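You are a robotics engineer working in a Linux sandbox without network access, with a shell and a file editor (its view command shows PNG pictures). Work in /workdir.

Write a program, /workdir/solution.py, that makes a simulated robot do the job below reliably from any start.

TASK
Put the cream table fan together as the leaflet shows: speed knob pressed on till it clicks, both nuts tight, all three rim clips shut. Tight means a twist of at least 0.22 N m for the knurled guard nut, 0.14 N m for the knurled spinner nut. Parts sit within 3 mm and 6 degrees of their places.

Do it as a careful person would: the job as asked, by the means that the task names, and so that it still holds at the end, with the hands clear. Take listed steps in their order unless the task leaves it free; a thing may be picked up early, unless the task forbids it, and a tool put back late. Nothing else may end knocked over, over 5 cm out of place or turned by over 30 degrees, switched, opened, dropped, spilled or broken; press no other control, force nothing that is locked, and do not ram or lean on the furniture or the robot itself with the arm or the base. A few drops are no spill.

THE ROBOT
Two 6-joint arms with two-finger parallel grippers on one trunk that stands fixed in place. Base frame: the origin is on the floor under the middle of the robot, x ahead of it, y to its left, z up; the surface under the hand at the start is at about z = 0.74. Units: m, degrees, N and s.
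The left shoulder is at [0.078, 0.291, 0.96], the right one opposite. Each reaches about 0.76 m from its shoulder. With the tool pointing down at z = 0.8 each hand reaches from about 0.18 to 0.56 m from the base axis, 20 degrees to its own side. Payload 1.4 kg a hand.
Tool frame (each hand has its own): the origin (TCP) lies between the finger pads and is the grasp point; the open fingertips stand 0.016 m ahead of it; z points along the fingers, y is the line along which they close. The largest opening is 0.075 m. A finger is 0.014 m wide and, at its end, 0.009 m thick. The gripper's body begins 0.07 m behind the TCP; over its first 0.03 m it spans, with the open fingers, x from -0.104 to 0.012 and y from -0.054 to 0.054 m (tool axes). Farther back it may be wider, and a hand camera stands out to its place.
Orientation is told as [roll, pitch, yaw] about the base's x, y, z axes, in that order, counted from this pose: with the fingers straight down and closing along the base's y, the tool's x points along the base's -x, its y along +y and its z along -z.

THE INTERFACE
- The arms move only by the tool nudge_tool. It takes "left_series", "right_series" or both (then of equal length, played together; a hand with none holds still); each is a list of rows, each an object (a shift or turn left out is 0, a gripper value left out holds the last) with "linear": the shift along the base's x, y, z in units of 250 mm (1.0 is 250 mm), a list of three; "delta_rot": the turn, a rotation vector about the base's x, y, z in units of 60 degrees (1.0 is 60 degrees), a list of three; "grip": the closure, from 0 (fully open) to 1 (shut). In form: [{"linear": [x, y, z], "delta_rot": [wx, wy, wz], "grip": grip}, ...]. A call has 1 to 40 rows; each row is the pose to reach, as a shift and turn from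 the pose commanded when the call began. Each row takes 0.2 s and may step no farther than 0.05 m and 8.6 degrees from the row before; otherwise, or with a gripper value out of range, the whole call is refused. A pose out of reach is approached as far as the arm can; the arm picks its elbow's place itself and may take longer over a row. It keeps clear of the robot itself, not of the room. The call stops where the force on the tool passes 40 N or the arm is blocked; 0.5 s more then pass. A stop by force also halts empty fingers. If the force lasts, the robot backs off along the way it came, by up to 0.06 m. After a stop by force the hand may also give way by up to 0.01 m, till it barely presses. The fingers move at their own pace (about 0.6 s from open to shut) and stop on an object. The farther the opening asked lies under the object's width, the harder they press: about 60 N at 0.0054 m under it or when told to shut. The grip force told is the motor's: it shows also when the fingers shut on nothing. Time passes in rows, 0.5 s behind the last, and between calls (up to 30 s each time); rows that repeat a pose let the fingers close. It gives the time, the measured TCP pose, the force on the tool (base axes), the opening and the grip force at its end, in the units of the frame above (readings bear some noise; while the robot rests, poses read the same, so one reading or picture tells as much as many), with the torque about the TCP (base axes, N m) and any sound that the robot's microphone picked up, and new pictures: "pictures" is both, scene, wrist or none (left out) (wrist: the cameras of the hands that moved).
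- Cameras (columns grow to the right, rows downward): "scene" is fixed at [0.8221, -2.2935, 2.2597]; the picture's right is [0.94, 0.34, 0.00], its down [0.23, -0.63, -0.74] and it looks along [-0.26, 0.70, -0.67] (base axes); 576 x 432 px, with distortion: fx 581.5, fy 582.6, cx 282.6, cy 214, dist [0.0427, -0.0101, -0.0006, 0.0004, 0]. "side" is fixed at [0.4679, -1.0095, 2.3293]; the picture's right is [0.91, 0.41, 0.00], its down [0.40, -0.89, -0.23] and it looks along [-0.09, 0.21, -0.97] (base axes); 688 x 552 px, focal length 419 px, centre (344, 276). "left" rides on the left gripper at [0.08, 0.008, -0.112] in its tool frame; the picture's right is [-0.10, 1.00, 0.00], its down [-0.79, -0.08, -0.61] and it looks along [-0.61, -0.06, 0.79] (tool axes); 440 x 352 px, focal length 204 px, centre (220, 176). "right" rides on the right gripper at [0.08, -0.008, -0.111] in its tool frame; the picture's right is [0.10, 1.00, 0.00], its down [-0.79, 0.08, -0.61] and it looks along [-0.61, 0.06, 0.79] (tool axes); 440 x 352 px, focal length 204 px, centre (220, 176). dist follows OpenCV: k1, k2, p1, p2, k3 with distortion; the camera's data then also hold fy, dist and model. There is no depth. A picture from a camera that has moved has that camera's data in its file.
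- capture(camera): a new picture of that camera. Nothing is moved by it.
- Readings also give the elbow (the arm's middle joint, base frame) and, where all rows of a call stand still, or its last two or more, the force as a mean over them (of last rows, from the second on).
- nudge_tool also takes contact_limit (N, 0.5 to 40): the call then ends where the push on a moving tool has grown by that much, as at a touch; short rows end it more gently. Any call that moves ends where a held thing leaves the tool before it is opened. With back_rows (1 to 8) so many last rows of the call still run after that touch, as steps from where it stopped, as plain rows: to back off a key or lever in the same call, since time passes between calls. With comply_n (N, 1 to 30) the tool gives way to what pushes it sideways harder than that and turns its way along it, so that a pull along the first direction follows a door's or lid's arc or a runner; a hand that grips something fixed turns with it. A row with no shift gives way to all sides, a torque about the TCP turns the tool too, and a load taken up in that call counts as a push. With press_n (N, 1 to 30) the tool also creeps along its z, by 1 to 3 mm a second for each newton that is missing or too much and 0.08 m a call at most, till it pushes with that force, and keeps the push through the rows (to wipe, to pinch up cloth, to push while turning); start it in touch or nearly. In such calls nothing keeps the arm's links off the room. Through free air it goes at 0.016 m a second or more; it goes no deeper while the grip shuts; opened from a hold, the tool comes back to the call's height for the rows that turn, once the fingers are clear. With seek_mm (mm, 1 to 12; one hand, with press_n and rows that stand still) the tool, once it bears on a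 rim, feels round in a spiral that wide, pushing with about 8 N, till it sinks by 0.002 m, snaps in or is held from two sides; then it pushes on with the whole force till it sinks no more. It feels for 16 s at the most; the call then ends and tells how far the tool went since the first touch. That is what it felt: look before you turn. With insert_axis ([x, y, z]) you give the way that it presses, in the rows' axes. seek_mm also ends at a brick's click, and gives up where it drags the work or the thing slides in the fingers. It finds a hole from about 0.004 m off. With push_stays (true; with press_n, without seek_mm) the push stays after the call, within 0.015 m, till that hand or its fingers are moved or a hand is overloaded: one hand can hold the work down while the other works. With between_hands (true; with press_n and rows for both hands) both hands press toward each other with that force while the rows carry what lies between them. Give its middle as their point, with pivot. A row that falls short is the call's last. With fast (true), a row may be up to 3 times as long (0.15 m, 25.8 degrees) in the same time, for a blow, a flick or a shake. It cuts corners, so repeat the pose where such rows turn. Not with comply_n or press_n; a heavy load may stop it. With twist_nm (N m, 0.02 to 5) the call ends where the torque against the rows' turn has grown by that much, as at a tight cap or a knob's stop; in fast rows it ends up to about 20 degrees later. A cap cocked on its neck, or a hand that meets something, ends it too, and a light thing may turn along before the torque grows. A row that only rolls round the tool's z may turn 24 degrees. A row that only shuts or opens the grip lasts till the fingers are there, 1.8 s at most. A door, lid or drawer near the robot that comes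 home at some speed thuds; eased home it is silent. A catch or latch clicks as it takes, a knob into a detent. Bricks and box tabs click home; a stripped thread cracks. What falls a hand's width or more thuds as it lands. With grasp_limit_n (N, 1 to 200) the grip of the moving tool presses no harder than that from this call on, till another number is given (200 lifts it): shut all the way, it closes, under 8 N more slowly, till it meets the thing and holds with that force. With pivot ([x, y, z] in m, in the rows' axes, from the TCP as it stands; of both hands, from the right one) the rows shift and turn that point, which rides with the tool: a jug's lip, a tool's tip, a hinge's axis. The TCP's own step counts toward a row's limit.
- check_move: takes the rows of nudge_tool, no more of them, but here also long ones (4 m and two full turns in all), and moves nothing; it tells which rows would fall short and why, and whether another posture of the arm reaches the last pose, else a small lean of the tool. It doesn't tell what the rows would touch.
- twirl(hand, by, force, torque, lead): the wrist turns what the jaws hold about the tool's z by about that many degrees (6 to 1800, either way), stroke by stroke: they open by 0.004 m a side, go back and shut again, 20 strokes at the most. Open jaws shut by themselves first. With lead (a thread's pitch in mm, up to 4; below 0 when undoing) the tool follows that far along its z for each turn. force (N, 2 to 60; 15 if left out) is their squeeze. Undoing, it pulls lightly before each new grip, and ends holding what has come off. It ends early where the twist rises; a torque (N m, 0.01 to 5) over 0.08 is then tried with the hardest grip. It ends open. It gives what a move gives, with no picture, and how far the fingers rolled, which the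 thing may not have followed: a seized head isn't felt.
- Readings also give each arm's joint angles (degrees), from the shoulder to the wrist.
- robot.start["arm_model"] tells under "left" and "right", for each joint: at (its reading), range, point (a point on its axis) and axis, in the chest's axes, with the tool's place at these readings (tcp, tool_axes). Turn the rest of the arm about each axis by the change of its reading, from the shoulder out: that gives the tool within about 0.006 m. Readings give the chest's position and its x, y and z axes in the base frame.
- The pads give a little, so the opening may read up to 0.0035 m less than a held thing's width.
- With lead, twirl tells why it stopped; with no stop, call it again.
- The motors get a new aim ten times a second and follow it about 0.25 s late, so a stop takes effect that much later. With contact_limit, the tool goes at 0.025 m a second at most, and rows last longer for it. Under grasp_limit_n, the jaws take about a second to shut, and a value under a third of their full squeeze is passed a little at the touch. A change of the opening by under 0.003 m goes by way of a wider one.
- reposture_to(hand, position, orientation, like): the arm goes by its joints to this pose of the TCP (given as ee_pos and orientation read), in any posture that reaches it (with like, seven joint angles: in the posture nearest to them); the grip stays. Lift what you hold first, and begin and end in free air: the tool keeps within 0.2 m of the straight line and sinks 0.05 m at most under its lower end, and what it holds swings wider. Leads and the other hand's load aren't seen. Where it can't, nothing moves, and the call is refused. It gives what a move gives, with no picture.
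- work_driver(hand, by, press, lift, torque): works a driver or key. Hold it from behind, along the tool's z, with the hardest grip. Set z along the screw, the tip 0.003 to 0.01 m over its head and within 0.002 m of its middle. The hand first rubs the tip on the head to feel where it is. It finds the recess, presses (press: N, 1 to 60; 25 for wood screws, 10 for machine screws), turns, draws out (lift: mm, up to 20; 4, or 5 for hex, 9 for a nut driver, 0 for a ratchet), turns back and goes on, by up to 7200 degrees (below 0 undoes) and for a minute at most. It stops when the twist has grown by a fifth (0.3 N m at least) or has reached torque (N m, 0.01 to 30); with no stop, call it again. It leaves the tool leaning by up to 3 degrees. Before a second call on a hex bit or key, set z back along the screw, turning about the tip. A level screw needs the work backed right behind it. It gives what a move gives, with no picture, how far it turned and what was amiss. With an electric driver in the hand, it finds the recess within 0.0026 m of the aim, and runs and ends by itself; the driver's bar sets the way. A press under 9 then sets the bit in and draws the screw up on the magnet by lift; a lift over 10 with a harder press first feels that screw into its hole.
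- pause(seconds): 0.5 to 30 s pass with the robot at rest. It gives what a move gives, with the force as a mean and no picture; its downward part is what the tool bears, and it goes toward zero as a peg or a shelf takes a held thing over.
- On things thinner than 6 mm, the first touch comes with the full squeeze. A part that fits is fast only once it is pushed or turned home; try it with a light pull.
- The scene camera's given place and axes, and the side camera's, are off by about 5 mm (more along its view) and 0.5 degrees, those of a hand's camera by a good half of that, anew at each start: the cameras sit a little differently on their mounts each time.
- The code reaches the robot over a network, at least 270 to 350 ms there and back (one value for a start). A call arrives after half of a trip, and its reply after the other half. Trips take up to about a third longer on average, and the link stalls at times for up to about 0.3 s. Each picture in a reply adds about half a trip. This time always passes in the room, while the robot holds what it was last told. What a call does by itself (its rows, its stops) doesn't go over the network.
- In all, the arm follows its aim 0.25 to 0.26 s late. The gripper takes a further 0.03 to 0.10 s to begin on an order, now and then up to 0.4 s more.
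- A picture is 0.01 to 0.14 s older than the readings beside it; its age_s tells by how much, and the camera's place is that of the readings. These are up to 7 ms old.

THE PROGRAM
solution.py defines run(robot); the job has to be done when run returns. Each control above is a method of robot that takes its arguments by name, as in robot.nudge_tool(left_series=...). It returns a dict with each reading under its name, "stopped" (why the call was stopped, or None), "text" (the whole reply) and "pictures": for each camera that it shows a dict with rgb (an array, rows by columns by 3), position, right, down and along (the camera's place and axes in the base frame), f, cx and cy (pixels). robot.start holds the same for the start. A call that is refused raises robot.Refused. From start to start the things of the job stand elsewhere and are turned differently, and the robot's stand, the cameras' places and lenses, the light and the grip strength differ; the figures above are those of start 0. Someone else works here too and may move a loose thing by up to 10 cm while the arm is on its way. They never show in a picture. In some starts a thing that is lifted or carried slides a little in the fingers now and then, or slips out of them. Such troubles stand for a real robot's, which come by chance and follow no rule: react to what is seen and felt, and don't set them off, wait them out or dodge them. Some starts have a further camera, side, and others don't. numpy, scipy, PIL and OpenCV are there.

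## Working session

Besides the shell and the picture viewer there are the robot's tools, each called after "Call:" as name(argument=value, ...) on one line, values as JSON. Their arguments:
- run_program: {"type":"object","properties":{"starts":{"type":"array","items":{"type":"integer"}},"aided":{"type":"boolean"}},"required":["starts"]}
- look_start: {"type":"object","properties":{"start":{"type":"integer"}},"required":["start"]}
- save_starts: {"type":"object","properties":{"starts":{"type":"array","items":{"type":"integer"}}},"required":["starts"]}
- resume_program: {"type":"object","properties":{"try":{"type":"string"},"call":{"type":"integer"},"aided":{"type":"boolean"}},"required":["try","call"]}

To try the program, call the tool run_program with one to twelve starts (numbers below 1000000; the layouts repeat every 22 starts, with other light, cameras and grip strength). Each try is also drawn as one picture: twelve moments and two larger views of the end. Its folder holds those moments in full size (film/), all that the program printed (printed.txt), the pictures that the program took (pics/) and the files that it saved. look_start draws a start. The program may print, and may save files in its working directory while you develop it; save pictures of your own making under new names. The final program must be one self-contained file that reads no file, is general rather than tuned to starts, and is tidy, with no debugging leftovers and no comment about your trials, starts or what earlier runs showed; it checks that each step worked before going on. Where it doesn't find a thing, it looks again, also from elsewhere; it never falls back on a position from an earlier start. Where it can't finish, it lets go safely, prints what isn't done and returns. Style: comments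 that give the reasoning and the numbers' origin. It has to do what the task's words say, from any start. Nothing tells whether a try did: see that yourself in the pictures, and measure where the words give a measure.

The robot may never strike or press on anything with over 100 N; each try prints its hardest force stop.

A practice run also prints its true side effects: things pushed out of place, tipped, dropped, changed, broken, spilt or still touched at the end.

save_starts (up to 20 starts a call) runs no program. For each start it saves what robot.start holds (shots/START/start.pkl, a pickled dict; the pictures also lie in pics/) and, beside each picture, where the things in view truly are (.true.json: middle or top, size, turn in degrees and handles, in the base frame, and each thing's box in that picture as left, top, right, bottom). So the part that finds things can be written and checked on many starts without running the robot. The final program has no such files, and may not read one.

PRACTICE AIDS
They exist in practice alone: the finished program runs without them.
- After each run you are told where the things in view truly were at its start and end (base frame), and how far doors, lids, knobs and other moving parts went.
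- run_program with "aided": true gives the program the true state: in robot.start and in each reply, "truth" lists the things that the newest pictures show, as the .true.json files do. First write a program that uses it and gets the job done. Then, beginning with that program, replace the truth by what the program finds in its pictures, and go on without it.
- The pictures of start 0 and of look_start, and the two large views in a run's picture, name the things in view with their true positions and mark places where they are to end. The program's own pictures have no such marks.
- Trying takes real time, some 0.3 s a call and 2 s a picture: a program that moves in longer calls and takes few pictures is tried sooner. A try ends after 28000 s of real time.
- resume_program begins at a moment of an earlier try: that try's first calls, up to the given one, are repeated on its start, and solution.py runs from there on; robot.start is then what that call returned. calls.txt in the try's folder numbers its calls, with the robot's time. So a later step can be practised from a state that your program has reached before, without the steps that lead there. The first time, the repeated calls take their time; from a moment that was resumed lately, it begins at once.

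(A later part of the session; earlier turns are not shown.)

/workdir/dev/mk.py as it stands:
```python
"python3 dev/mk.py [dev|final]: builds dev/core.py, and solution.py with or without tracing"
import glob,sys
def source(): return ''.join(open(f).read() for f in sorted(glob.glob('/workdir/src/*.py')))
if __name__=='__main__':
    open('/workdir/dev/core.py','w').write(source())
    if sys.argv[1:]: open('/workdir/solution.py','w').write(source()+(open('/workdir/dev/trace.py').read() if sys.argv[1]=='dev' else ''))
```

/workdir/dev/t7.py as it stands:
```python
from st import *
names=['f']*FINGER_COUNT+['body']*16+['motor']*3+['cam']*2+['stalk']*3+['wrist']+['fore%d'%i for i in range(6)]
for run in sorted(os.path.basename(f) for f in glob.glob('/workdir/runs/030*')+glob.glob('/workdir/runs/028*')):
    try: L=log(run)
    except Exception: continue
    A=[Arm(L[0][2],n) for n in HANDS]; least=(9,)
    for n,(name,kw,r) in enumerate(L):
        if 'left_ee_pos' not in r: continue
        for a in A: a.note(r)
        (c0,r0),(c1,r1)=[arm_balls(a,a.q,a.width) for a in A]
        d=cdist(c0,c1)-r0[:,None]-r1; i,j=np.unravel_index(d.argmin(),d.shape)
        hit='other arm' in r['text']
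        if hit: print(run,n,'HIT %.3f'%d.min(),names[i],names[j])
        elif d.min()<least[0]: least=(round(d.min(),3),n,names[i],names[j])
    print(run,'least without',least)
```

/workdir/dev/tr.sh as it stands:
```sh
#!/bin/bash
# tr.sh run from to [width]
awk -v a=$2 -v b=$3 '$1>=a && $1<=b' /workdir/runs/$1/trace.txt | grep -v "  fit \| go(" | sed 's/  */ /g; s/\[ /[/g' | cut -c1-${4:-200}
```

```bash
cd /workdir; cat src/f_plan.py
```

```text
# ---------------------------------------------------------------- finding free ways

CHEST = box([0.0, 0.0, 0.86], [0.16, 0.45, 0.05])   # the plate that the shoulders stand on
GAP = 0.015                                         # least room on free ways: the soft arm cuts corners by a centimetre
FOREARM_BERTH = 0.03                                # the robot itself stops a hand 4 cm from the other forearm
NEIGHBOURS = unit(np.delete(np.transpose(grid(*[(-1.0, 0.0, 1.0)] * 3)), 13, 0))


class Cell(Body):
    """The robot among the things on the bench."""

    def __init__(self, robot):
        self.fan, self.knob, self.rear, self.nut = make_fan(), make_knob(), make_rear_guard(), make_guard_nut()
        self.propeller, self.spinner, self.front = make_propeller(), make_spinner(), make_front_guard()
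        # The large ones first: where they stand, the small ones need not be sought.
        self.things = [self.fan, self.front, self.propeller, self.rear, self.nut, self.knob, self.spinner]
        super().__init__(robot)
        self.area = np.zeros((0, 2))    # outline of a part of the bench that is sure to be free for the parts
        self.clutter = lambda points: np.ones(points.shape[:-1])    # distance to whatever else stands about
        self.random = np.random.default_rng(0)

    def take(self, reply):
        super().take(reply)
        for thing in self.things:
            if thing.holder:
                thing.pose = compose(thing.holder.pose(), thing.in_hand)
        return reply

    def held(self, arm):
        return next((thing for thing in self.things if arm and thing.holder is arm), None)

    def load(self, arm):
        """Points of what a hand holds, in its tool's frame."""
        thing = self.held(arm)
        return np.zeros((0, 3)) if thing is None else thing.in_hand[0] + thing.outline @ thing.in_hand[1].T

    def other_arm(self, arm):
        """Distance function of the other arm, with a centimetre to spare for the roughness of its balls."""
        other = self.other(arm)
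        centres, radii = arm_balls(other, other.joints(), other.width)
        few = np.r_[:FINGER_COUNT:7, FINGER_COUNT:len(radii)]
        centres, radii = centres[few], np.maximum(radii[few], 0.008) + 0.01
        radii[-FOREARM:] += FOREARM_BERTH
        return lambda points: (cdist(points.reshape(-1, 3), centres) - radii).min(1).reshape(points.shape[:-1])

    def between_arms(self, arm, centres, radii):
        """How far an arm's balls keep from the other arm."""
        return clearance([self.other_arm(arm)], centres, radii + FOREARM_BERTH * (np.arange(len(radii))[::-1] < FOREARM))

    def known_obstacles(self, arm, but=()):
        """Distance functions of the bench, the trunk and the things."""
        # A thing whose place is not known may stand anywhere on the bench.
        top = TABLE + max([0.0] + [thing.height for thing in self.things if thing.pose is None])
        things = [t.distance for t in self.things if t.pose is not None and t not in (self.held(arm), *but)]
        return [lambda points: points[..., 2] - top, CHEST] + things

    def room(self, arm, q, margin):
        """Least distance between all else and the arm with its load, at true joint angles q; -1 out of reach."""
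        fine = arm.margin(q) > margin
        gap = np.full(fine.shape, -1.0)
        if fine.any():
            centres, radii = arm_balls(arm, q[fine], arm.width)
            p, R = arm.forward(q[fine])[:2]
            load = self.load(arm)
            centres, radii = np.concatenate([p[:, None] + load @ inverse(R), centres], 1), np.r_[np.zeros(len(load)), radii]
            gap[fine] = np.minimum(clearance(self.known_obstacles(arm) + [self.clutter], centres, radii),
                                   self.between_arms(arm, centres, radii))
            if len(load):       # what is carried stays over the bench, and tilts by 35 degrees more at most
                spot, axes = compose((p, R), self.held(arm).in_hand)
                tipped = np.degrees(np.arccos(axes[:, 2, 2].clip(-1, 1))) > self.held(arm).tilt + 35
                gap[fine] -= tipped | ~inside(self.area, spot[:, :2], 0.015)
        return gap

    def escape(self, arm, q, room, gap):
        """The shortest straight move of the tool that gains room up to a gap, and loses none on the way."""
        here = room(q[None])[0]
        if here >= gap:
            return q[None]
        p, R = arm.forward(q)[:2]
        ways, lengths = np.r_[[-R[:, 2], unit(UP - R[:, 2])], NEIGHBOURS], np.arange(0.008, 0.081, 0.008)
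        paths = arm.solve(p + ways[:, None] * lengths[:, None], R)
        rooms = room(paths)
        marks = np.minimum(rooms, gap) - 0.05 * lengths + 0.001 * ways[:, 2:]
        marks[np.minimum.accumulate(rooms, 1) < here - 0.0005] = -1
        way, end = np.unravel_index(marks.argmax(), marks.shape)
        return np.r_[q[None], paths[way, :end + 1]] if marks[way, end] > here else q[None]

    def waypoints(self, arm, start, goal, count):
        """Random joint angles round the straight way: half of them anywhere, half with the tool above that way."""
        q = start + self.random.uniform(0, 1, (count, 1)) * (goal - start)
        noise = self.random.uniform(0.2, 1, (count, 1)) * self.random.normal(size=(count, 6))
        p, R = arm.forward(q)[:2]
        above = arm.solve(p + 0.09 * noise[:, :3] + self.random.uniform(0, 0.2, (count, 1)) * UP, turn(0.3 * noise[:, 3:]) @ R)
        return np.where(np.isfinite(above) & (np.arange(count) % 2 == 0)[:, None], above, q + 0.6 * noise)

    def connect(self, arm, start, goal, room, gap, rounds):
        """A path that keeps a gap, found by growing trees from both ends till they see each other; or None."""
        def leg(a, b):
            return np.linspace(a, b, 3 + int(np.abs(b - a).max() / 0.025))

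        def free(a, b):
            return all((room(leg(a, b)[part]) > gap).all() for part in (slice(2, None, 5), slice(None)))

        def pruned(chain):
            """The chain without the waypoints that are not needed, and with the others drawn in."""
            kept = [0]
            while kept[-1] < len(chain) - 1:
                kept.append(next((k for k in range(len(chain) - 1, kept[-1] + 1, -1) if free(chain[kept[-1]], chain[k])), kept[-1] + 1))
            chain = [chain[k] for k in kept]
            for share in (0.5, 0.3, 0.15):
                for k in range(1, len(chain) - 1):
                    nearer = chain[k] + share * ((chain[k - 1] + chain[k + 1]) / 2 - chain[k])
                    if free(chain[k - 1], nearer) and free(nearer, chain[k + 1]):
                        chain[k] = nearer
            return chain

        def apart(chains, q):
            weights = [1, 1, 1, 0.5, 0.4, 0.3]      # the joints near the shoulder move the hand most
            return cdist(np.array([chain[-1] for chain in chains]) * weights, q * weights)

        if free(start, goal):
            return leg(start, goal)
        trees = [[start]], [[goal]]                 # each branch is the chain of joint angles from its root
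        for k in range(rounds):
            tree, facing = trees[k % 2], trees[1 - k % 2]
            targets = self.waypoints(arm, start, goal, 20)
            roots = [tree[i] for i in apart(tree, targets).argmin(0)]
            ends = np.array([root[-1] for root in roots])
            steps = (targets - ends) / np.abs(targets - ends).max(1, keepdims=True)
            shoots = ends[:, None] + steps[:, None] * np.arange(0.025, 0.4, 0.025)[:, None]
            lengths = np.cumprod(room(shoots) > gap + 0.001, 1).sum(1)
            fresh = [root + [shoot[n - 2]] for root, shoot, n in zip(roots, shoots, lengths) if n > 1]
            tree += fresh
            if not fresh:
                continue
            distances = apart(facing, np.array([chain[-1] for chain in fresh]))
            for j in np.argsort(distances.min(0))[:5]:
                partner = facing[distances[:, j].argmin()]
                if free(fresh[j][-1], partner[-1]):
                    chain = pruned(fresh[j] + partner[::-1])[::1 - 2 * (k % 2)]
                    return np.concatenate([leg(a, b) for a, b in zip(chain, chain[1:])])
        return None

    def route(self, arm, goal):
        """Joint angles out into the free, through it (with a wide berth where there is room) and in to a goal; or None."""
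        start = arm.joints()
        # The robot's own steering may let a nearly straight elbow lock: the way is no straighter than it has to be.
        margin, slack = min(3.0, arm.margin(start) - 0.5), min(0.025, arm.slack(start), arm.slack(goal)) - 0.003
        room = lambda q: np.where(arm.slack(q) > slack, self.room(arm, q, margin), -1.0)
        if room(goal[None])[0] < 0:
            return None
        for gap, rounds in ((0.035, 10), (GAP, 120)):
            first, last = self.escape(arm, start, room, gap), self.escape(arm, goal, room, gap)[::-1]
            least = min(gap, *room(np.array([first[-1], last[0]])))
            if least > gap - GAP:
                middle = self.connect(arm, first[-1], last[0], room, least - 0.002, rounds)
                if middle is not None:
                    return [first, middle, last]
        return None

    def go(self, arm, pose):
        """Go to a pose on a free path, if there is one; returns whether there was."""
        pieces = self.route(arm, arm.solve(*pose))
        for piece, step in zip(pieces or [], (0.02, 0.035, 0.02)):
            stopped = len(piece) > 1 and self.follow(arm, piece[1:], step=0.02 if arm.reserve else step)["stopped"]
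            if stopped:
                raise Trouble(f"the {arm.name} hand was {stopped}")
        return pieces is not None

    def travel(self, arm, pose):
        if not self.go(arm, pose):
            raise Trouble(f"the {arm.name} hand finds no free way to {np.round(pose[0], 3)}")

    def send(self, arm, pose, width):
        """Send an empty hand to work at a pose, with its fingers so far open and the other hand out of the way."""
        self.park(self.other(arm))
        if abs(arm.width - width) > 0.002:
            self.grip(arm, width, 30)
        self.travel(arm, pose)

    def park(self, arm):
        """Take a hand out of the way: high, beside its shoulder."""
        rest = np.array([0.28, 0.38 * arm.side, 1.04]), tool(15 * arm.side, 22)
        if norm(arm.pose()[0] - rest[0]) > 0.03:
            self.travel(arm, rest)

    def facing(self, arm, point):
        return float(bearing(point - arm.shoulder))

    def camera(self, arm, p, R):
        """Where the camera is when the tool is at p, R."""
        eye, axes = arm.mount
        return p + apply(R, eye + arm.errors[6:9]), R @ axes

    def watch(self, arm, target, liking, distances=(0.16, 0.2, 0.25, 0.31), through=()):
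        """Bring a hand to where its camera has a point in plain sight; returns whether there was such a place.

        liking: gives marks to the directions in which the camera would look.
        through: things that do not count as blocking the sight."""
        azimuth, lean, distance, roll = grid(self.facing(arm, target) + np.arange(-75, 76, 12.5),
                                             np.arange(-10, 71, 8.0), distances, [-25.0, 0.0, 25.0])
        R = tool(azimuth, lean, roll)
        eye, axes = self.camera(arm, np.zeros(3), R)
        sight = axes @ unit([0, -0.38, 1])      # the part of the picture that the gripper leaves free
        p = target - distance[:, None] * sight - eye
        q = arm.solve(p, R)
        good = (self.room(arm, q, 8.0) > GAP + 0.005) & (arm.slack(q) > 0.012)
        # The other arm goes on working, and needs room for that.
        balls = arm_balls(arm, q[good], arm.width)
        good[good] = np.minimum(self.between_arms(arm, *balls), clearance([self.clutter], *balls)) > 0.04
        ray = target - sight[good, None] * (distance[good, None] * np.linspace(0.2, 0.85, 12))[..., None]
        good[good] = clearance(self.known_obstacles(arm, through)[2:] + [self.other_arm(arm), self.clutter], ray, 0.0) > 0.003
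        marks = liking(sight) - 4 * distance - 0.002 * np.abs(roll) - 0.05 * norm(np.nan_to_num(q) - arm.joints())
        marks += 20 * np.minimum(arm.slack(q), 0.035)
        return any(self.go(arm, (p[k], R[k])) for k in [k for k in np.argsort(-marks) if good[k]][:3])
```

```bash
cd /workdir; export OMP_NUM_THREADS=1 OPENBLAS_NUM_THREADS=1; cat dev/lost.py; cat /tmp/t6.py /tmp/t7.py /tmp/t5.py; cat src/e_shapes.py
```

```text
"lost.py [-v] RUN...: offline test of locate_dropped on all searches after the stock"
import sys; sys.path.insert(0,'/workdir/dev')
from dry2 import *
def cases(run):
    D=dumps(run); n0=next(int(l.split()[0]) for l in open(folder(run)+'/trace.txt') if 'fit_knob()' in l or 'fit_rear_guard()' in l)
    return D,[d for d in D if d[1]=='locate' and d[0]>n0]
def truth(b,t):
    x=b.truth[NAMES[t.name]]; f=true_pose(b.truth,b.fan); return b.fan.at(f[1].T@(np.array(x['centre'])-f[0])),x
if __name__=='__main__':
  for run in sys.argv[1:]:
    D,C=cases(run.split(':')[0])
    for d in C:
        if ':' in run and str(d[0]) not in run.split(':')[1].split(','): continue
        b=build(run.split(':')[0],D,d); t=next(t for t in b.things if t.name==d[2]); c,x=truth(b,t)
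        if len(d[3])>12 or c[2]<0.6 or (x['tilt']>120 and not t.small): continue
        V=views(run.split(':')[0],b,d); L=[]; ra=b.rests_at
        def rr(*a):
            for f in ra(*a): L.append((f,f.support)); yield f
        b.rests_at=rr; t0=time.time(); seen=sum(bool(((v.project(c)>10)&(v.project(c)<[430,342])).all() and not v.covered()[tuple(v.project(c).astype(int)[::-1])]) for v in V)
        ok=b.locate_dropped(t,V,**d[5]); e=lambda pose:((pose[0]+pose[1]@t.middle-c)*1000).round(); lim=6 if t.small else 12
        good=max([(f.support,s) for f,s in L if norm(e(f.pose))<lim],default=(0,0)); bad=max([(f.support,s) for f,s in L if norm(e(f.pose))>2*lim],default=(0,0))
        right=ok and norm(e(t.pose))<lim and abs(t.tilt-x['tilt'])<15 or ok and t is b.nut and norm(e(t.pose))<lim and abs(180-t.tilt-x['tilt'])<15
        print(run.split(':')[0],d[0],t.name,'seen %d/%d'%(seen,len(V)),'OK ' if right else 'BAD' if ok else 'none',e(t.pose),'tilt %.0f/%d'%(t.tilt,x['tilt']),'true %.2f (%.2f) false %.2f (%.2f)'%(*good,*bad),'%.0fs'%(time.time()-t0),flush=True)
import sys; sys.path.insert(0,'/workdir/dev')
from dry2 import *
for a in sys.argv[1:]:
    run,n=a.split(':'); D=dumps(run); d=[x for x in D if x[1]=='locate' and x[0]<=int(n)][-1]; b=build(run,D,d); V=views(run,b,d); t=next(t for t in b.things if t.name==d[2]); t0=time.time()
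    b.refit=lambda *a:True
    ok=b.locate_dropped(t,V,near=t.p); b.add_to_area([circle(0.012,0,t.p[:2])]); x=b.truth[NAMES[t.name]]; f=true_pose(b.truth,b.fan); c=b.fan.at(f[1].T@(np.array(x['centre'])-f[0]))
    print(a,t.name,ok,'err',((t.at(t.middle)-c)*1000).round(),'tilt %.0f'%t.tilt,x['tilt'],'%.0fs'%(time.time()-t0),end=' '); t0=time.time()
    def sd(arm,goal,f=b.set_down):
        tl=np.degrees(np.arccos(goal[1][2,2])); b.out+=' w%.0f tilt %.0f'%(t.grip.width*1000,tl); f(arm,goal); b.out+=' %s lean %.0f'%(arm.name,np.degrees(np.arccos(-arm.pose()[1][2,2])))
        if tl>160: t.pose=t.on_bench((t.p,UPSIDE_DOWN))
        elif tl>45: t.pose=t.on_bench((t.p,about(heading(bearing(goal[1][:,2])+90),90.)))
    b.set_down=sd; g=Grip.fills; Grip.fills=lambda *a:True
    for arm in b.arms: put(arm,(np.array([0.28,0.38*arm.side,1.04]),tool(15*arm.side,22)))
    try:
        for k in range(4):
            if t.small and (t.tilt>45 or k==0): b.pick_out(t)
    except Trouble as e: b.out+=' !!! '+str(e)
    print(b.out,'%.0fs'%(time.time()-t0),flush=True)
import sys; sys.path.insert(0,'/workdir/dev')
from dry2 import *
for a in sys.argv[1:]:
    run,n=a.split(':'); D=dumps(run); d=[x for x in D if x[1]=='locate' and x[0]<=int(n)][-1]; b=build(run,D,d); V=views(run,b,d); t=next(t for t in b.things if t.name==d[2])
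    x=b.truth[NAMES[t.name]]; f=true_pose(b.truth,b.fan); c=b.fan.at(f[1].T@(np.array(x['centre'])-f[0]))
    L=[]; m=b.match; H=[]; sr=t.sign.search
    def mm_(*a,**k): r=m(*a,**k); L.append((r,r.support,a[2])); return r
    def ss(*a): r=sr(*a); H.extend(r); return r
    b.match=mm_; t.sign.search=ss
    b.locate_dropped(t,V,near=t.p); print(a,len(V),'true tilt',x['tilt'])
    H.sort(key=lambda h:-h[0]); print([(round(h[0],2),tuple(((h[1][0]+t.middle-c)*1000).round().astype(int).tolist())) for h in H[:14]])
    e=lambda r:((r.pose[0]+r.pose[1]@t.middle-c)*1000).round()
    for r,s0,g in sorted(L,key=lambda l:-l[0].support)[:4]+[l for l in sorted(L,key=lambda l:-l[0].support) if norm(e(l[0]))<6][:3]: print('  %.2f %.2f'%(r.support,s0),e(r),r.pose[1][:,2].round(2))
import sys; sys.path.insert(0,'/workdir/dev')
from st import *
run=sys.argv[1]; D=dumps(run); ims=[]; r=int(sys.argv[3]) if sys.argv[3:] else 50; sc=320/r/2
for n in map(int,sys.argv[2].split(',')):
    d=[x for x in D if x[1]=='locate' and x[0]<=n][-1]; b=build(run,D,d,Fitter); V=views(run,b,d); t=next(t for t in b.things if t.name==d[2])
    x=b.truth[NAMES[t.name]]; f=true_pose(b.truth,b.fan); c=b.fan.at(f[1].T@(np.array(x['centre'])-f[0])); print(d[0],t.name,c,x['tilt'],len(V))
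    for v in V[:4]:
        x0,y0=v.project(c).round().astype(int)-r
        ims.append(cv2.warpAffine(np.ascontiguousarray(v.rgb[...,::-1]),np.array([[sc,0,-x0*sc],[0,sc,-y0*sc]],float),(320,320),flags=cv2.INTER_CUBIC))
tile(ims,4)


# ---------------------------------------------------------------- the fan and its parts
# Sizes in m, measured in close pictures of the hands' cameras. Each thing has its origin in the
# middle of its foot; the fan has it under the shaft, with x along the hinge and the nose at -y.

STEM = np.array([0.0, -0.0976, 0.023])      # foot of the knob's stem
STEM_TOP = 0.033
FACE = 0.1495                               # the motor's face
PIN = 0.027                                 # a pin stands so far to either side on the face, along x
BOSS_TOP = 0.163                            # thread of the guard nut
COLLAR_TOP = 0.1675                         # the propeller rests here
SHAFT_TOP = 0.2025                          # thread of the spinner nut
BLADE = np.array([[17, -8, 3], [50, -35, 5], [63, -32, 7], [74, -16, 10], [76.5, -1, 12.5], [74, 21, 15.5],
                  [66, 37, 18.5], [49.5, 45.5, 23], [20, 7, 22]]) / 1000
CLIP_TURNS = (90.0, 210.0, 330.0)           # the first clip goes to the fan's back
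CAP = lathe((0.0247, 0.0437), (0.0247, 0.054), (0.022, 0.0565))    # on the front guard
CAGE = np.array([0.0935, 0.0935, 0.056])                            # half axes of the two guards together
HINGE = np.array([0.0955, 0.0, 0.006])      # of a clip that lies along x
CLIP_ANGLES = np.array([0.0, 28, 40, 55, 70, 85, 100, 110])     # from under 25 degrees a clip snaps shut


class Thing:
    """A part: how it looks, what room it takes and where it is."""

    def __init__(self, name, shape, sign, bodies, radius, height, period=None, turn_in=None, extra=()):
        self.name, self.shape, self.sign, self.bodies = name, shape, sign, bodies
        self.radius, self.height, self.middle = radius, height, height / 2 * UP
        self.period = period    # degrees after which it looks the same; None for a round thing
        self.turn_in = turn_in  # tells the turn of a thing whose outline does not
        self.pose = None
        self.yaws = np.arange(0, period, 10.0) if period and not turn_in else [0.0]     # that its sign tells apart
        self.small = radius < 0.03
        self.strayed = False    # it is no longer at its pose
        self.dropped = False    # it may lie anyhow and on anything, till it is picked up again
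        self.holder = self.grip = None      # the arm that holds it, and how
        self.in_hand = self.as_gripped = self.as_slid = None    # its pose in that tool's frame
        self.on_fan = None      # its pose in the fan's frame, once it has been put there
        self.outline = np.concatenate([cloud[::1 + len(cloud) // 30] for cloud in shape.solids + shape.marks + list(extra)])
        self.span = norm(self.outline[:, :2]).max() + 0.005

    @property
    def p(self):
        return self.pose[0]

    @property
    def yaw(self):
        return float(bearing(self.pose[1][:, 0]))

    @property
    def tilt(self):
        return float(np.degrees(np.arccos(np.clip(self.pose[1][2, 2], -1, 1))))

    def at(self, local):
        return self.pose[0] + np.asarray(local) @ self.pose[1].T

    def on_bench(self, pose):
        """A pose, moved up or down till the thing touches the bench."""
        return raised(pose, TABLE - pose[0][2] - (self.outline @ pose[1][2]).min())

    def distance(self, points, bodies=None):
        local = (points - self.pose[0]) @ self.pose[1]
        # Far from the thing, its distance need not be exact.
        found = np.maximum(norm(local[..., :2]) - self.span, local[..., 2] - self.height)
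        near = found < 0.12
        found[near] = np.min([body(local[near]) for body in bodies or self.bodies], 0)
        return found

    def covers(self):
        return [self.at(solid) for solid in self.shape.solids]


def make_fan():
    base = np.r_[lathe((0.0626, 0.001), (0.0626, 0.013), (0.0606, 0.0226)),
                 lathe((0.0344, 0.001), (0.0344, 0.013), (0.0322, 0.0226), centre=(0, -0.0876))]
    motor = lathe((0.035, 0.072), (0.041, 0.088), (0.041, 0.143), (0.0385, FACE))
    yoke = [block((s * 0.0425, s * 0.0485), (-0.0118, 0.0118), (0.0226, 0.117)) for s in (1, -1)]
    hinge = [lathe((0.0096, s * 0.0485), (0.0096, s * 0.0563))[:, [2, 0, 1]] + [0, 0, 0.1043] for s in (1, -1)]
    shape = Shape([base, motor, lathe((0.0036, COLLAR_TOP), (0.0036, SHAFT_TOP))] + yoke,
                  hinge + [lathe((0.0145, FACE), (0.0145, BOSS_TOP)),
                           lathe((0.003, STEM[2]), (0.003, STEM_TOP), centre=STEM[:2])],
                  [(circle(0.0385, FACE), 1)])
    bodies = [tube(0, 0.063, 0, 0.023), tube(0, 0.049, 0, 0.023, (0, -0.044)), tube(0, 0.035, 0, 0.023, (0, -0.088)),
              tube(0, 0.003, 0, STEM_TOP, STEM[:2]), tube(0, 0.041, 0.07, FACE), tube(0, 0.015, 0.1, BOSS_TOP),
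              tube(0, 0.004, 0.1, SHAFT_TOP), box([0, 0, 0.06], [0.057, 0.012, 0.057])]
    sign = Sign(0.02, CREAM, [base], limit=0.3)
    return Thing("fan", shape, sign, bodies, 0.063, SHAFT_TOP, 360)


def make_knob():
    shape = Shape([lathe((0.0133, 0.0008), (0.0133, 0.0165), (0.0122, 0.018))], 
                  rings=[(circle(0.0122, 0.018), 0), (circle(0.0133, 0), 0)])
    return Thing("speed knob", shape, Sign(0.014, BLUE, shape.solids), [tube(0, 0.0133, 0, 0.018)], 0.0133, 0.018)


def wrong_way_up(views, pose, height):
    """Whether the knob or the spinner nut is the other way round than a pose says: only its foot has a bore."""
    spots = np.r_[circle(0.001, 0)[::9], circle(0.0025, 0)[::4], circle(0.008, 0)[::3]]
    votes = 0.0
    for view in views:
        facing = pose[1][:, 2] @ unit(view.p - pose[0])
        light = tint_at([view], pose[0] + (spots + height * (facing > 0) * UP)[None] @ pose[1].T, LIGHT)[0]
        # A bore is darker than the face round it by 0.35 to 1, and a plain face is even to 0.1.
        bore = np.median(light[-12:]) - light[:-12].min() - 0.22
        if np.isfinite(bore) and abs(facing) > 0.3:
            votes += facing * min(bore, 0.3) / norm(view.p - pose[0])
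    return votes > 0


def pin_holes_turn(views, pose, turns, covers):
    """By which of the turns the rear guard lies off a pose: its two pin holes are darker than the plate round them."""
    spots = np.r_[circle(0.0012, 0.0015, (PIN, 0))[::6], circle(0.005, 0.0015, (PIN, 0))[::6]]
    points = pose[0] + spots @ inverse(pose[1] @ spin(np.r_[turns, turns + 180]))
    light = np.array([tint_at([view], points, LIGHT, covers) for view in views])
    dark = np.clip(np.nan_to_num(light[..., 6:].mean(2) - light[..., :6].mean(2)), -0.2, 0.2)
    return summit(turns, dark.reshape(-1, len(turns)).sum(0))


def make_rear_guard():
    pin_holes = [(circle(0.0024, 0.0015, (x, 0)), -1) for x in (PIN, -PIN)]
    shape = Shape(marks=[lathe((0.0899, 0.0315), (0.0899, 0.033))],
                  rings=[(circle(0.0364, 0.0015), 1), (circle(0.0147, 0.0015), -1), (circle(0.0847, 0.032), -1),
                         (circle(0.0599, 0.0024), WIRE), (circle(0.0768, 0.0116), WIRE)] + pin_holes)
    bodies = [tube(0, 0.066, 0, 0.004), tube(0.066, 0.08, 0.002, 0.014), tube(0.08, 0.09, 0.012, 0.034)]
    sign = Sign(0.0015, LIGHT, [circle(0.0364, 0)], holes=[circle(0.0147, 0)])
    return Thing("rear guard", shape, sign, bodies, 0.09, 0.034, 180, pin_holes_turn,
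                 [circle(0.036, 0), circle(0.06, 0), circle(0.077, 0.01)])


def make_guard_nut():
    shape = Shape([lathe((0.0221, 0), (0.0221, 0.0148))], rings=[(circle(0.0156, z), 0) for z in (0.0148, 0)])
    return Thing("guard nut", shape, Sign(0.012, -LIGHT, shape.solids), [tube(0, 0.0222, 0, 0.015)], 0.0222, 0.015)


def make_propeller():
    shape = Shape([lathe((0.0198, 0), (0.0198, 0.0255))] + [BLADE @ spin(a).T for a in (0, 120, 240)],
                  rings=[(circle(0.0198, 0.0255), 0), (circle(0.0037, 0.0255), -1)])
    # A blade is steep at the hub and flattens outward: two slabs stand for it.
    slabs = [box(spin(a) @ [x, y, 0.013], half, spin(a) @ about([1, 0, 0], slope)) for a in (0, 120, 240)
             for x, y, half, slope in ((0.028, 0, [0.01, 0.018, 0.001], 35), (0.057, 0.004, [0.02, 0.04, 0.002], 13))]
    return Thing("propeller", shape, Sign(0.015, BLUE, shape.solids), [tube(0, 0.02, 0, 0.0255)] + slabs, 0.077, 0.0255, 120)


def make_spinner():
    shape = Shape([lathe((0.015, 0.0016), (0.0158, 0.0139), (0.0121, 0.019))], 
                  rings=[(circle(0.0121, 0.019), 0), (circle(0.015, 0), 0)])
    sign = Sign(0.015, CREAM, [circle(0.015, 0)], limit=0.25)
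    return Thing("spinner nut", shape, sign, [tube(0, 0.0152, 0, 0.019)], 0.0152, 0.019)


TAB_SEEN = 0.45     # a tab in plain sight gets a mark of 0.6 to 0.9, and the bench or the floor under 0.3


def tab_marks(views, pose, bearings, angles, covers):
    """How a clip's tab would stand out (-1 to 1), for each bearing on the guard and each angle; and from how many pixels.

    At an angle of 0 the tab hangs down from its hinge, shut. It is blue, or white in glare."""
    # Rows across the tab, which is 16 mm wide: two points beside it, five on it, and two beside it.
    across, along = np.meshgrid([-13, -11.5, -6, -3, 0, 3, 6, 11.5, 13], np.linspace(-17, -5, 5))
    tab = np.c_[0 * across.ravel(), across.ravel(), along.ravel()] / 1000
    R = spin(bearings)[:, None] @ about([0, -1, 0], np.asarray(angles, float))
    local = ((spin(bearings) @ HINGE)[:, None, None] + tab @ inverse(R)).reshape(R.shape[:2] + across.shape + (3,))
    points = pose[0] + local @ pose[1].T
    marks, pixels = np.zeros((2,) + R.shape[:2])
    for view in views:
        tint = tint_at([view], points.reshape(-1, len(tab), 3), 1.5 * BLUE + LIGHT, covers).reshape(points.shape[:-1])
        contrast = tint[..., 2:7].mean(-1) - np.maximum(tint[..., :2].mean(-1), tint[..., 7:].mean(-1))
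        # Nothing counts that is seen through the cage, for which an ellipsoid stands.
        sight = pose[1].T @ (view.p - pose[0]) - local[..., 4, :]
        start, way = local[..., 4, :] / CAGE, unit(sight / CAGE)
        contrast[norm(start + np.maximum(-(start * way).sum(-1), 0)[..., None] * way) < 1] = np.nan
        area = 0.016 * 0.018 * np.abs((unit(sight) * R[..., None, :, 0]).sum(-1)) * (view.f / norm(sight)) ** 2
        marks += (area * np.nan_to_num(np.clip(contrast / 0.25, -1, 1))).mean(-1)
        pixels += (area * np.isfinite(contrast)).mean(-1)
    return marks / (pixels + 40), pixels      # a few pixels prove little


def tabs_turn(views, pose, turns, covers):
    """By which of the turns the front guard lies off a pose: only its clips show that, whether open or shut."""
    marks = [tab_marks(views, pose, turns + clip, CLIP_ANGLES, covers)[0].max(1) for clip in CLIP_TURNS]
    marks = np.maximum(marks, 0).sum(0)
    return summit(turns, marks) if marks.max() > TAB_SEEN else None


def make_front_guard():
    shape = Shape(marks=[CAP, lathe((0.0927, 0.0008), (0.0927, 0.0062))],
                  rings=[(circle(0.058, 0.0388), WIRE), (circle(0.0772, 0.0279), WIRE)])
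    dome = [(0.0935, 0.007), (0.087, 0.019), (0.079, 0.029), (0.068, 0.035), (0.055, 0.041), (0.036, 0.044), (0.025, 0.0565)]
    clips = [box(spin(a) @ [0.106, 0, 0.008], [0.013, 0.009, 0.007], spin(a)) for a in CLIP_TURNS]
    sign = Sign(0.0565, BLUE, [circle(0.0235, 0)])
    tab_ends = [block([0.115], (-0.009, 0.009), (0.004, 0.014)) @ spin(a).T for a in CLIP_TURNS]
    return Thing("front guard", shape, sign, [tube(0, r, 0, z) for r, z in dome] + clips, 0.0935, 0.0565, 120, tabs_turn, tab_ends)
```

```bash
cd /workdir; for s in 254 259 260 262 263; do echo "=== $s"; grep -h "XX\|DROPPED\|RESULT\|FOUND\|TRUTH\|locate_dropped" runs/043_start$s/trace.txt | grep -v "slipped out" | cut -c1-200 | tail -n 14; done
```

```text
=== 254
 395   904         XX pick_out no hand gets at the guard nut
 395   904       XX fetch no hand gets at the guard nut
 395   904     XX fit_guard_nut no hand gets at the guard nut
 396   904     TRUTH guard nut fresh [0.507, -0.032, 0.907] z [0.899, 0.914] yaw 173.0 tilt 0 from fan [ -0.   -0.8 167. ]
 415   976       locate_dropped(guard nut,(v,v,v,v)) -> False [733.8  12.1 761.7] y112.1 t38.8 cpu25
 485  1130       locate_dropped(guard nut,(v,v,v,v,v,v,v)) -> False [733.8  12.1 761.7] y112.1 t38.8 cpu39
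 485  1130     XX find_again the guard nut is not to be seen
 486  1130     TRUTH guard nut fresh [0.507, -0.032, 0.907] z [0.899, 0.914] yaw 173.0 tilt 0 from fan [ -0.   -0.8 167. ]
 505  1198       locate_dropped(guard nut,(v,v,v,v)) -> False [733.8  12.1 761.7] y112.1 t38.8 cpu25
 575  1350       locate_dropped(guard nut,(v,v,v,v,v,v,v)) -> False [733.8  12.1 761.7] y112.1 t38.8 cpu40
 575  1350     XX find_again the guard nut is not to be seen
 576  1350     TRUTH guard nut fresh [0.507, -0.032, 0.907] z [0.899, 0.914] yaw 173.0 tilt 0 from fan [ -0.   -0.8 167. ]
 577  1350     TRUTH guard nut fresh [0.507, -0.032, 0.907] z [0.899, 0.914] yaw 173.0 tilt 0 from fan [ -0.   -0.8 167. ]
 577  1350     RESULT failed guard nut
=== 259
 419   943         RESULT ok guard nut
 420   943         TRUTH guard nut fresh [0.599, -0.346, 0.78] z [0.772, 0.788] yaw -147.0 tilt 0 from fan [184.9 -98.5  40. ]
 506  1123                 DROPPED propeller at [ 539.6 -138.9  965.3] from fan [  0.1   2.  224.3] None
 508  1124         TRUTH propeller fresh [0.55, -0.135, 0.953] z [0.878, 1.028] yaw -96.0 tilt 42 from fan [ -2.8   9.5 213. ]
 525  1166           locate_dropped(propeller,(v,v,v,v)) -> False [ 540.2 -138.7  914.4] y23.3 t0.9 cpu26
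 595  1320           locate_dropped(propeller,(v,v,v,v,v,v,v)) -> False [ 540.2 -138.7  914.4] y23.3 t0.9 cpu42
 595  1320         XX find_again the propeller is not to be seen
 596  1320         TRUTH propeller fresh [0.55, -0.135, 0.953] z [0.878, 1.028] yaw -96.0 tilt 42 from fan [ -2.8   9.5 213. ]
 610  1382           locate_dropped(propeller,(v,v,v,v)) -> False [ 540.2 -138.7  914.4] y23.3 t0.9 cpu26
 680  1536           locate_dropped(propeller,(v,v,v,v,v,v,v)) -> False [ 540.2 -138.7  914.4] y23.3 t0.9 cpu42
 680  1536         XX find_again the propeller is not to be seen
 681  1536         TRUTH propeller fresh [0.55, -0.135, 0.953] z [0.878, 1.028] yaw -96.0 tilt 42 from fan [ -2.8   9.5 213. ]
 682  1536         TRUTH propeller fresh [0.55, -0.135, 0.953] z [0.878, 1.028] yaw -96.0 tilt 42 from fan [ -2.8   9.5 213. ]
 682  1536         RESULT failed propeller
=== 260
  94   204 TRUTH speed knob fresh [0.273, -0.411, 0.013] z [0.0, 0.027] yaw -171.0 tilt 88 from fan [ -23.1 -370.7 -727. ]
  94   204 RESULT failed speed knob
 116   250         DROPPED rear guard at [ 540.  -136.1  918.5] from fan [  0.5   3.  178.4] None
 118   251 TRUTH rear guard fresh [0.536, -0.145, 0.913] z [0.875, 0.951] yaw -42.0 tilt 10 from fan [  0.9   2.5 173. ]
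 139   299   locate_dropped(rear guard,(v,v,v,v)) -> False [ 540.  -136.   891.6] y140.8 t0.5 cpu31
 209   454   locate_dropped(rear guard,(v,v,v,v,v,v,v)) -> False [ 540.  -136.   891.6] y140.8 t0.5 cpu13
 209   454 XX find_again the rear guard is not to be seen
 210   454 TRUTH rear guard fresh [0.533, -0.146, 0.907] z [0.89, 0.924] yaw -41.0 tilt 0 from fan [ -0.7  -0.2 167. ]
 228   506   locate_dropped(rear guard,(v,v,v,v)) -> False [ 540.  -136.   891.6] y140.8 t0.5 cpu6
 298   636   locate_dropped(rear guard,(v,v,v,v,v,v,v)) -> False [ 540.  -136.   891.6] y140.8 t0.5 cpu13
 298   636 XX find_again the rear guard is not to be seen
 299   636 TRUTH rear guard fresh [0.533, -0.146, 0.907] z [0.89, 0.924] yaw -41.0 tilt 0 from fan [ -0.7  -0.2 167. ]
 300   636 TRUTH rear guard fresh [0.533, -0.146, 0.907] z [0.89, 0.924] yaw -41.0 tilt 0 from fan [ -0.7  -0.2 167. ]
 300   636 RESULT failed rear guard
=== 262
 232   544   locate_dropped(rear guard,(v,v,v,v)) -> False [ 493.  -119.5  903.4] y141.6 t24.4 cpu6
 302   681   locate_dropped(rear guard,(v,v,v,v,v,v,v)) -> True [ 495.2 -119.6  901.2] y140.4 t20.0 cpu13
 302   681 FOUND rear guard [ 491.5 -115.1  917.1] tilt 20 from fan [-12.4   2.7 175.7]
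 303   681 TRUTH rear guard fresh [0.495, -0.105, 0.916] z [0.865, 0.968] yaw -41.0 tilt 20 from fan [-12.8   3.3 176. ]
 312   715     RESULT ok rear guard
 394   881         DROPPED guard nut at [ 499.5 -126.4  917.1] from fan [  0.4  -0.9 176.2] None
 396   883 TRUTH guard nut fresh [0.503, -0.115, 0.907] z [0.899, 0.914] yaw 157.0 tilt 0 from fan [ -0.3   0.6 167. ]
 416   930   locate_dropped(guard nut,(v,v,v,v)) -> True [ 499.4 -125.7  899.2] y20.9 t1.3 cpu25
 416   930 FOUND guard nut [ 499.2 -125.8  906.7] tilt 1 from fan [ -0.2  -0.6 165.7]
 417   930 TRUTH guard nut fresh [0.503, -0.115, 0.907] z [0.899, 0.914] yaw 157.0 tilt 0 from fan [ -0.3   0.6 167. ]
 430   981     RESULT ok guard nut
 431   981     TRUTH guard nut fresh [0.504, -0.115, 0.961] z [0.953, 0.969] yaw 157.0 tilt 0 from fan [  1.1   0.5 221. ]
 432   985       XX set_down the right hand finds no free way to [0.524 0.087 0.799]
 432   985     XX clear_hands the right hand finds no free way to [0.524 0.087 0.799]
=== 263
 218   559     RESULT ok speed knob
 219   559     TRUTH speed knob fresh [0.408, -0.094, 0.784] z [0.775, 0.793] yaw -163.0 tilt 1 from fan [31.3 81.6 44. ]
 248   623           DROPPED rear guard at [461.7 -68.2 976.6] from fan [ -1.5  -5.4 235.5] None
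 250   624     TRUTH rear guard fresh [0.485, -0.055, 0.907] z [0.89, 0.924] yaw -41.0 tilt 0 from fan [  0.2   1.1 167. ]
 266   666       locate_dropped(rear guard,(v,v,v,v)) -> False [461.7 -68.2 892.5] y134.8 t1.5 cpu31
 344   831       locate_dropped(rear guard,(v,v,v,v,v,v,v)) -> False [461.7 -68.2 892.5] y134.8 t1.5 cpu56
 344   831     XX find_again the rear guard is not to be seen
 345   831     TRUTH rear guard fresh [0.485, -0.055, 0.907] z [0.89, 0.924] yaw -41.0 tilt 0 from fan [  0.2   1.1 167. ]
 359   896       locate_dropped(rear guard,(v,v,v,v)) -> False [461.7 -68.2 892.5] y134.8 t1.5 cpu30
 430  1055       locate_dropped(rear guard,(v,v,v,v,v,v,v)) -> False [461.7 -68.2 892.5] y134.8 t1.5 cpu53
 430  1055     XX find_again the rear guard is not to be seen
 431  1055     TRUTH rear guard fresh [0.485, -0.055, 0.907] z [0.89, 0.924] yaw -41.0 tilt 0 from fan [  0.2   1.1 167. ]
 432  1055     TRUTH rear guard fresh [0.485, -0.055, 0.907] z [0.89, 0.924] yaw -41.0 tilt 0 from fan [  0.2   1.1 167. ]
 432  1055     RESULT failed rear guard
```

```bash
cd /workdir; export OMP_NUM_THREADS=1 OPENBLAS_NUM_THREADS=1; python3 dev/mk.py dev; (python3 /tmp/t7.py 043_start260:139 043_start263:266 > /tmp/o1 2>&1 &  python3 /tmp/t7.py 043_start254:395 043_start254:415 > /tmp/o2 2>&1; wait); cat /tmp/o1 /tmp/o2; dev/tr.sh 043_start254 284 400 200 | grep -v "  fit \|go(" | head -60
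```

```text
043_start260:139 4 true tilt 0
[(np.float64(0.5), (-52, -47, -114)), (np.float64(0.47), (-52, -60, -126)), (np.float64(0.41), (-54, -40, -102)), (np.float64(0.4), (-52, -32, -90)), (np.float64(0.38), (-164, 5, -150)), (np.float64(0.38), (-72, 155, -42)), (np.float64(0.37), (-164, 8, -138)), (np.float64(0.35), (-49, -70, -138)), (np.float64(0.35), (13, 118, -90)), (np.float64(0.34), (-7, 75, -90)), (np.float64(0.34), (-77, 170, -54)), (np.float64(0.34), (-72, 100, -6)), (np.float64(0.34), (-57, -30, -78)), (np.float64(0.34), (-2, 75, -102))]
  0.94 0.94 [-1. -2. -0.] [ 0.   -0.01  1.  ]
  0.91 0.91 [-1. -2. -0.] [ 0.   -0.01  1.  ]
  0.89 0.89 [-1. -1. -0.] [ 0.   -0.01  1.  ]
  0.88 0.88 [-1.  0. -1.] [ 0.   -0.01  1.  ]
  0.94 0.94 [-1. -2. -0.] [ 0.   -0.01  1.  ]
  0.91 0.91 [-1. -2. -0.] [ 0.   -0.01  1.  ]
  0.89 0.89 [-1. -1. -0.] [ 0.   -0.01  1.  ]
043_start263:266 4 true tilt 0
[(np.float64(0.46), (-6, 4, 17)), (np.float64(0.44), (67, 64, -139)), (np.float64(0.43), (62, 62, -127)), (np.float64(0.42), (159, -36, -127)), (np.float64(0.41), (67, 219, -55)), (np.float64(0.4), (147, -33, -115)), (np.float64(0.39), (74, 229, -67)), (np.float64(0.37), (124, -28, -151)), (np.float64(0.37), (-218, 52, -55)), (np.float64(0.37), (-28, 107, -127)), (np.float64(0.37), (-218, 52, -79)), (np.float64(0.36), (-131, -48, -139)), (np.float64(0.36), (54, 62, -115)), (np.float64(0.36), (-91, -203, -151))]
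  0.93 0.93 [5. 2. 0.] [-0.   -0.01  1.  ]
  0.89 0.89 [3. 0. 0.] [-0.   -0.01  1.  ]
  0.86 0.86 [4. 2. 1.] [-0.   -0.01  1.  ]
  0.83 0.83 [2. 1. 1.] [-0.   -0.01  1.  ]
  0.93 0.93 [5. 2. 0.] [-0.   -0.01  1.  ]
  0.89 0.89 [3. 0. 0.] [-0.   -0.01  1.  ]
  0.86 0.86 [4. 2. 1.] [-0.   -0.01  1.  ]
043_start254:395 42 true tilt 0
[(np.float64(0.57), (306, 110, -148)), (np.float64(0.54), (226, 50, -148)), (np.float64(0.54), (218, 60, -136)), (np.float64(0.54), (316, 107, -160)), (np.float64(0.53), (251, 47, -160)), (np.float64(0.53), (-7, 10, 8)), (np.float64(0.49), (143, 57, -160)), (np.float64(0.47), (203, 205, -148)), (np.float64(0.46), (428, 50, -148)), (np.float64(0.44), (428, 60, -160)), (np.float64(0.44), (213, 210, -160)), (np.float64(0.43), (428, 45, -160)), (np.float64(0.42), (-4, 87, -136)), (np.float64(0.41), (131, 65, -148))]
  0.81 0.81 [-1.  8.  5.] [ 0.01 -0.03 -1.  ]
  0.79 0.79 [-1.  8.  5.] [-0.01  0.03  1.  ]
  0.75 0.75 [ 293.  108. -146.] [-0.4  -0.56  0.73]
  0.73 0.73 [ 248.   36. -157.] [ 0.48 -0.28  0.83]
043_start254:415 4 true tilt 0
[(np.float64(0.75), (148, -50, -136)), (np.float64(0.71), (206, 70, -136)), (np.float64(0.6), (241, -175, -148)), (np.float64(0.59), (426, 92, -160)), (np.float64(0.59), (221, 50, -148)), (np.float64(0.58), (63, 57, -40)), (np.float64(0.57), (178, -8, -148)), (np.float64(0.57), (66, -5, -52)), (np.float64(0.56), (226, -3, -112)), (np.float64(0.56), (1, 87, -148)), (np.float64(0.54), (421, 87, -148)), (np.float64(0.54), (-22, 72, 20)), (np.float64(0.54), (366, 225, -148)), (np.float64(0.54), (196, 210, -148))]
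  0.90 0.90 [ 224.   59. -149.] [-0.15 -0.14 -0.98]
  0.87 0.87 [ 226.   58. -140.] [-0.39  0.18 -0.9 ]
  0.84 0.84 [ 223.   51. -150.] [-0.01 -0.06 -1.  ]
  0.83 0.83 [ 226.   58. -140.] [ 0.4  -0.17  0.9 ]
 284 636 DROPPED guard nut at [508.1 -42.7 910.3] from fan [-0.9 1.3 170.2] None
 285 637 XX settle the guard nut has slipped out of the fingers
 285 637 XX align the guard nut has slipped out of the fingers
 285 637 XX bring the guard nut has slipped out of the fingers
 285 637 XX start_nut the guard nut has slipped out of the fingers
 285 637 XX fit_guard_nut the guard nut has slipped out of the fingers
 286 637 TRUTH guard nut fresh [0.507, -0.032, 0.907] z [0.899, 0.914] yaw 173.0 tilt 0 from fan [0.5 -0.8 167. ]
 286 637 clear_hands()
 288 643 lean_on(right) -> {} p[505.9 -47. 929.9] F[2.4, 0.7, 0.4] 
 289 644 grip(right,0.0273) -> {} w27.5 F0.0 
 292 652 find_again(guard nut)
 293 656 watch(left,[0.508 -0.042 0.894],f,(0.25,0.31),(guard nut)) -> True 
 296 662 watch(left,[0.508 -0.042 0.894],f,(0.25,0.31),(guard nut)) -> True 
 299 672 watch(right,[0.508 -0.042 0.894],f,(0.25,0.31),(guard nut)) -> True 
 302 679 watch(right,[0.508 -0.042 0.894],f,(0.25,0.31),(guard nut)) -> True 
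 305 684 locate_dropped(guard nut,(v,v,v,v)) -> False [507.8 -42.3 893.8] y27.3 t0.6 cpu24
 375 837 locate_dropped(guard nut,(v,v,v,v,v,v,v)) -> True [733.8 12.1 761.7] y112.1 t38.8 cpu38
 377 874 watch(left,[0.734 0.012 0.762],f,(0.25,0.31),(guard nut)) -> True 
 381 880 watch(left,[0.734 0.012 0.762],f,(0.25,0.31),(guard nut)) -> True 
 387 893 watch(right,[0.734 0.012 0.762],f,(0.25,0.31),(guard nut)) -> True 
 391 898 watch(right,[0.734 0.012 0.762],f,(0.25,0.31),(guard nut)) -> True 
 394 904 locate_dropped(guard nut,(v,v,v,v,v,v,v)) -> False [733.8 12.1 761.7] y112.1 t38.8 cpu41
 394 904 FOUND guard nut [738. 10.1 767.5] tilt 39 from fan [95.7 216.5 27.5]
 395 904 TRUTH guard nut fresh [0.507, -0.032, 0.907] z [0.899, 0.914] yaw 173.0 tilt 0 from fan [-0. -0.8 167. ]
 395 904 fit_guard_nut()
 395 904 stroke_ease(guard nut,[0. 0. 0.151]) -> (100,{}) 
 395 904 fetch(guard nut,{},None)
 395 904 relay(guard nut,f,right)
 395 904 = -> False 
 395 904 make_room(guard nut,f,right)
 395 904 = -> False 
 395 904 pick_out(guard nut)
 395 904 XX pick_out no hand gets at the guard nut
 395 904 XX fetch no hand gets at the guard nut
 395 904 XX fit_guard_nut no hand gets at the guard nut
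 396 904 TRUTH guard nut fresh [0.507, -0.032, 0.907] z [0.899, 0.914] yaw 173.0 tilt 0 from fan [-0. -0.8 167. ]
 396 904 clear_hands()
 396 904 find_again(guard nut)
 398 945 watch(left,[0.734 0.012 0.762],f,(0.25,0.31),(guard nut)) -> True 
```

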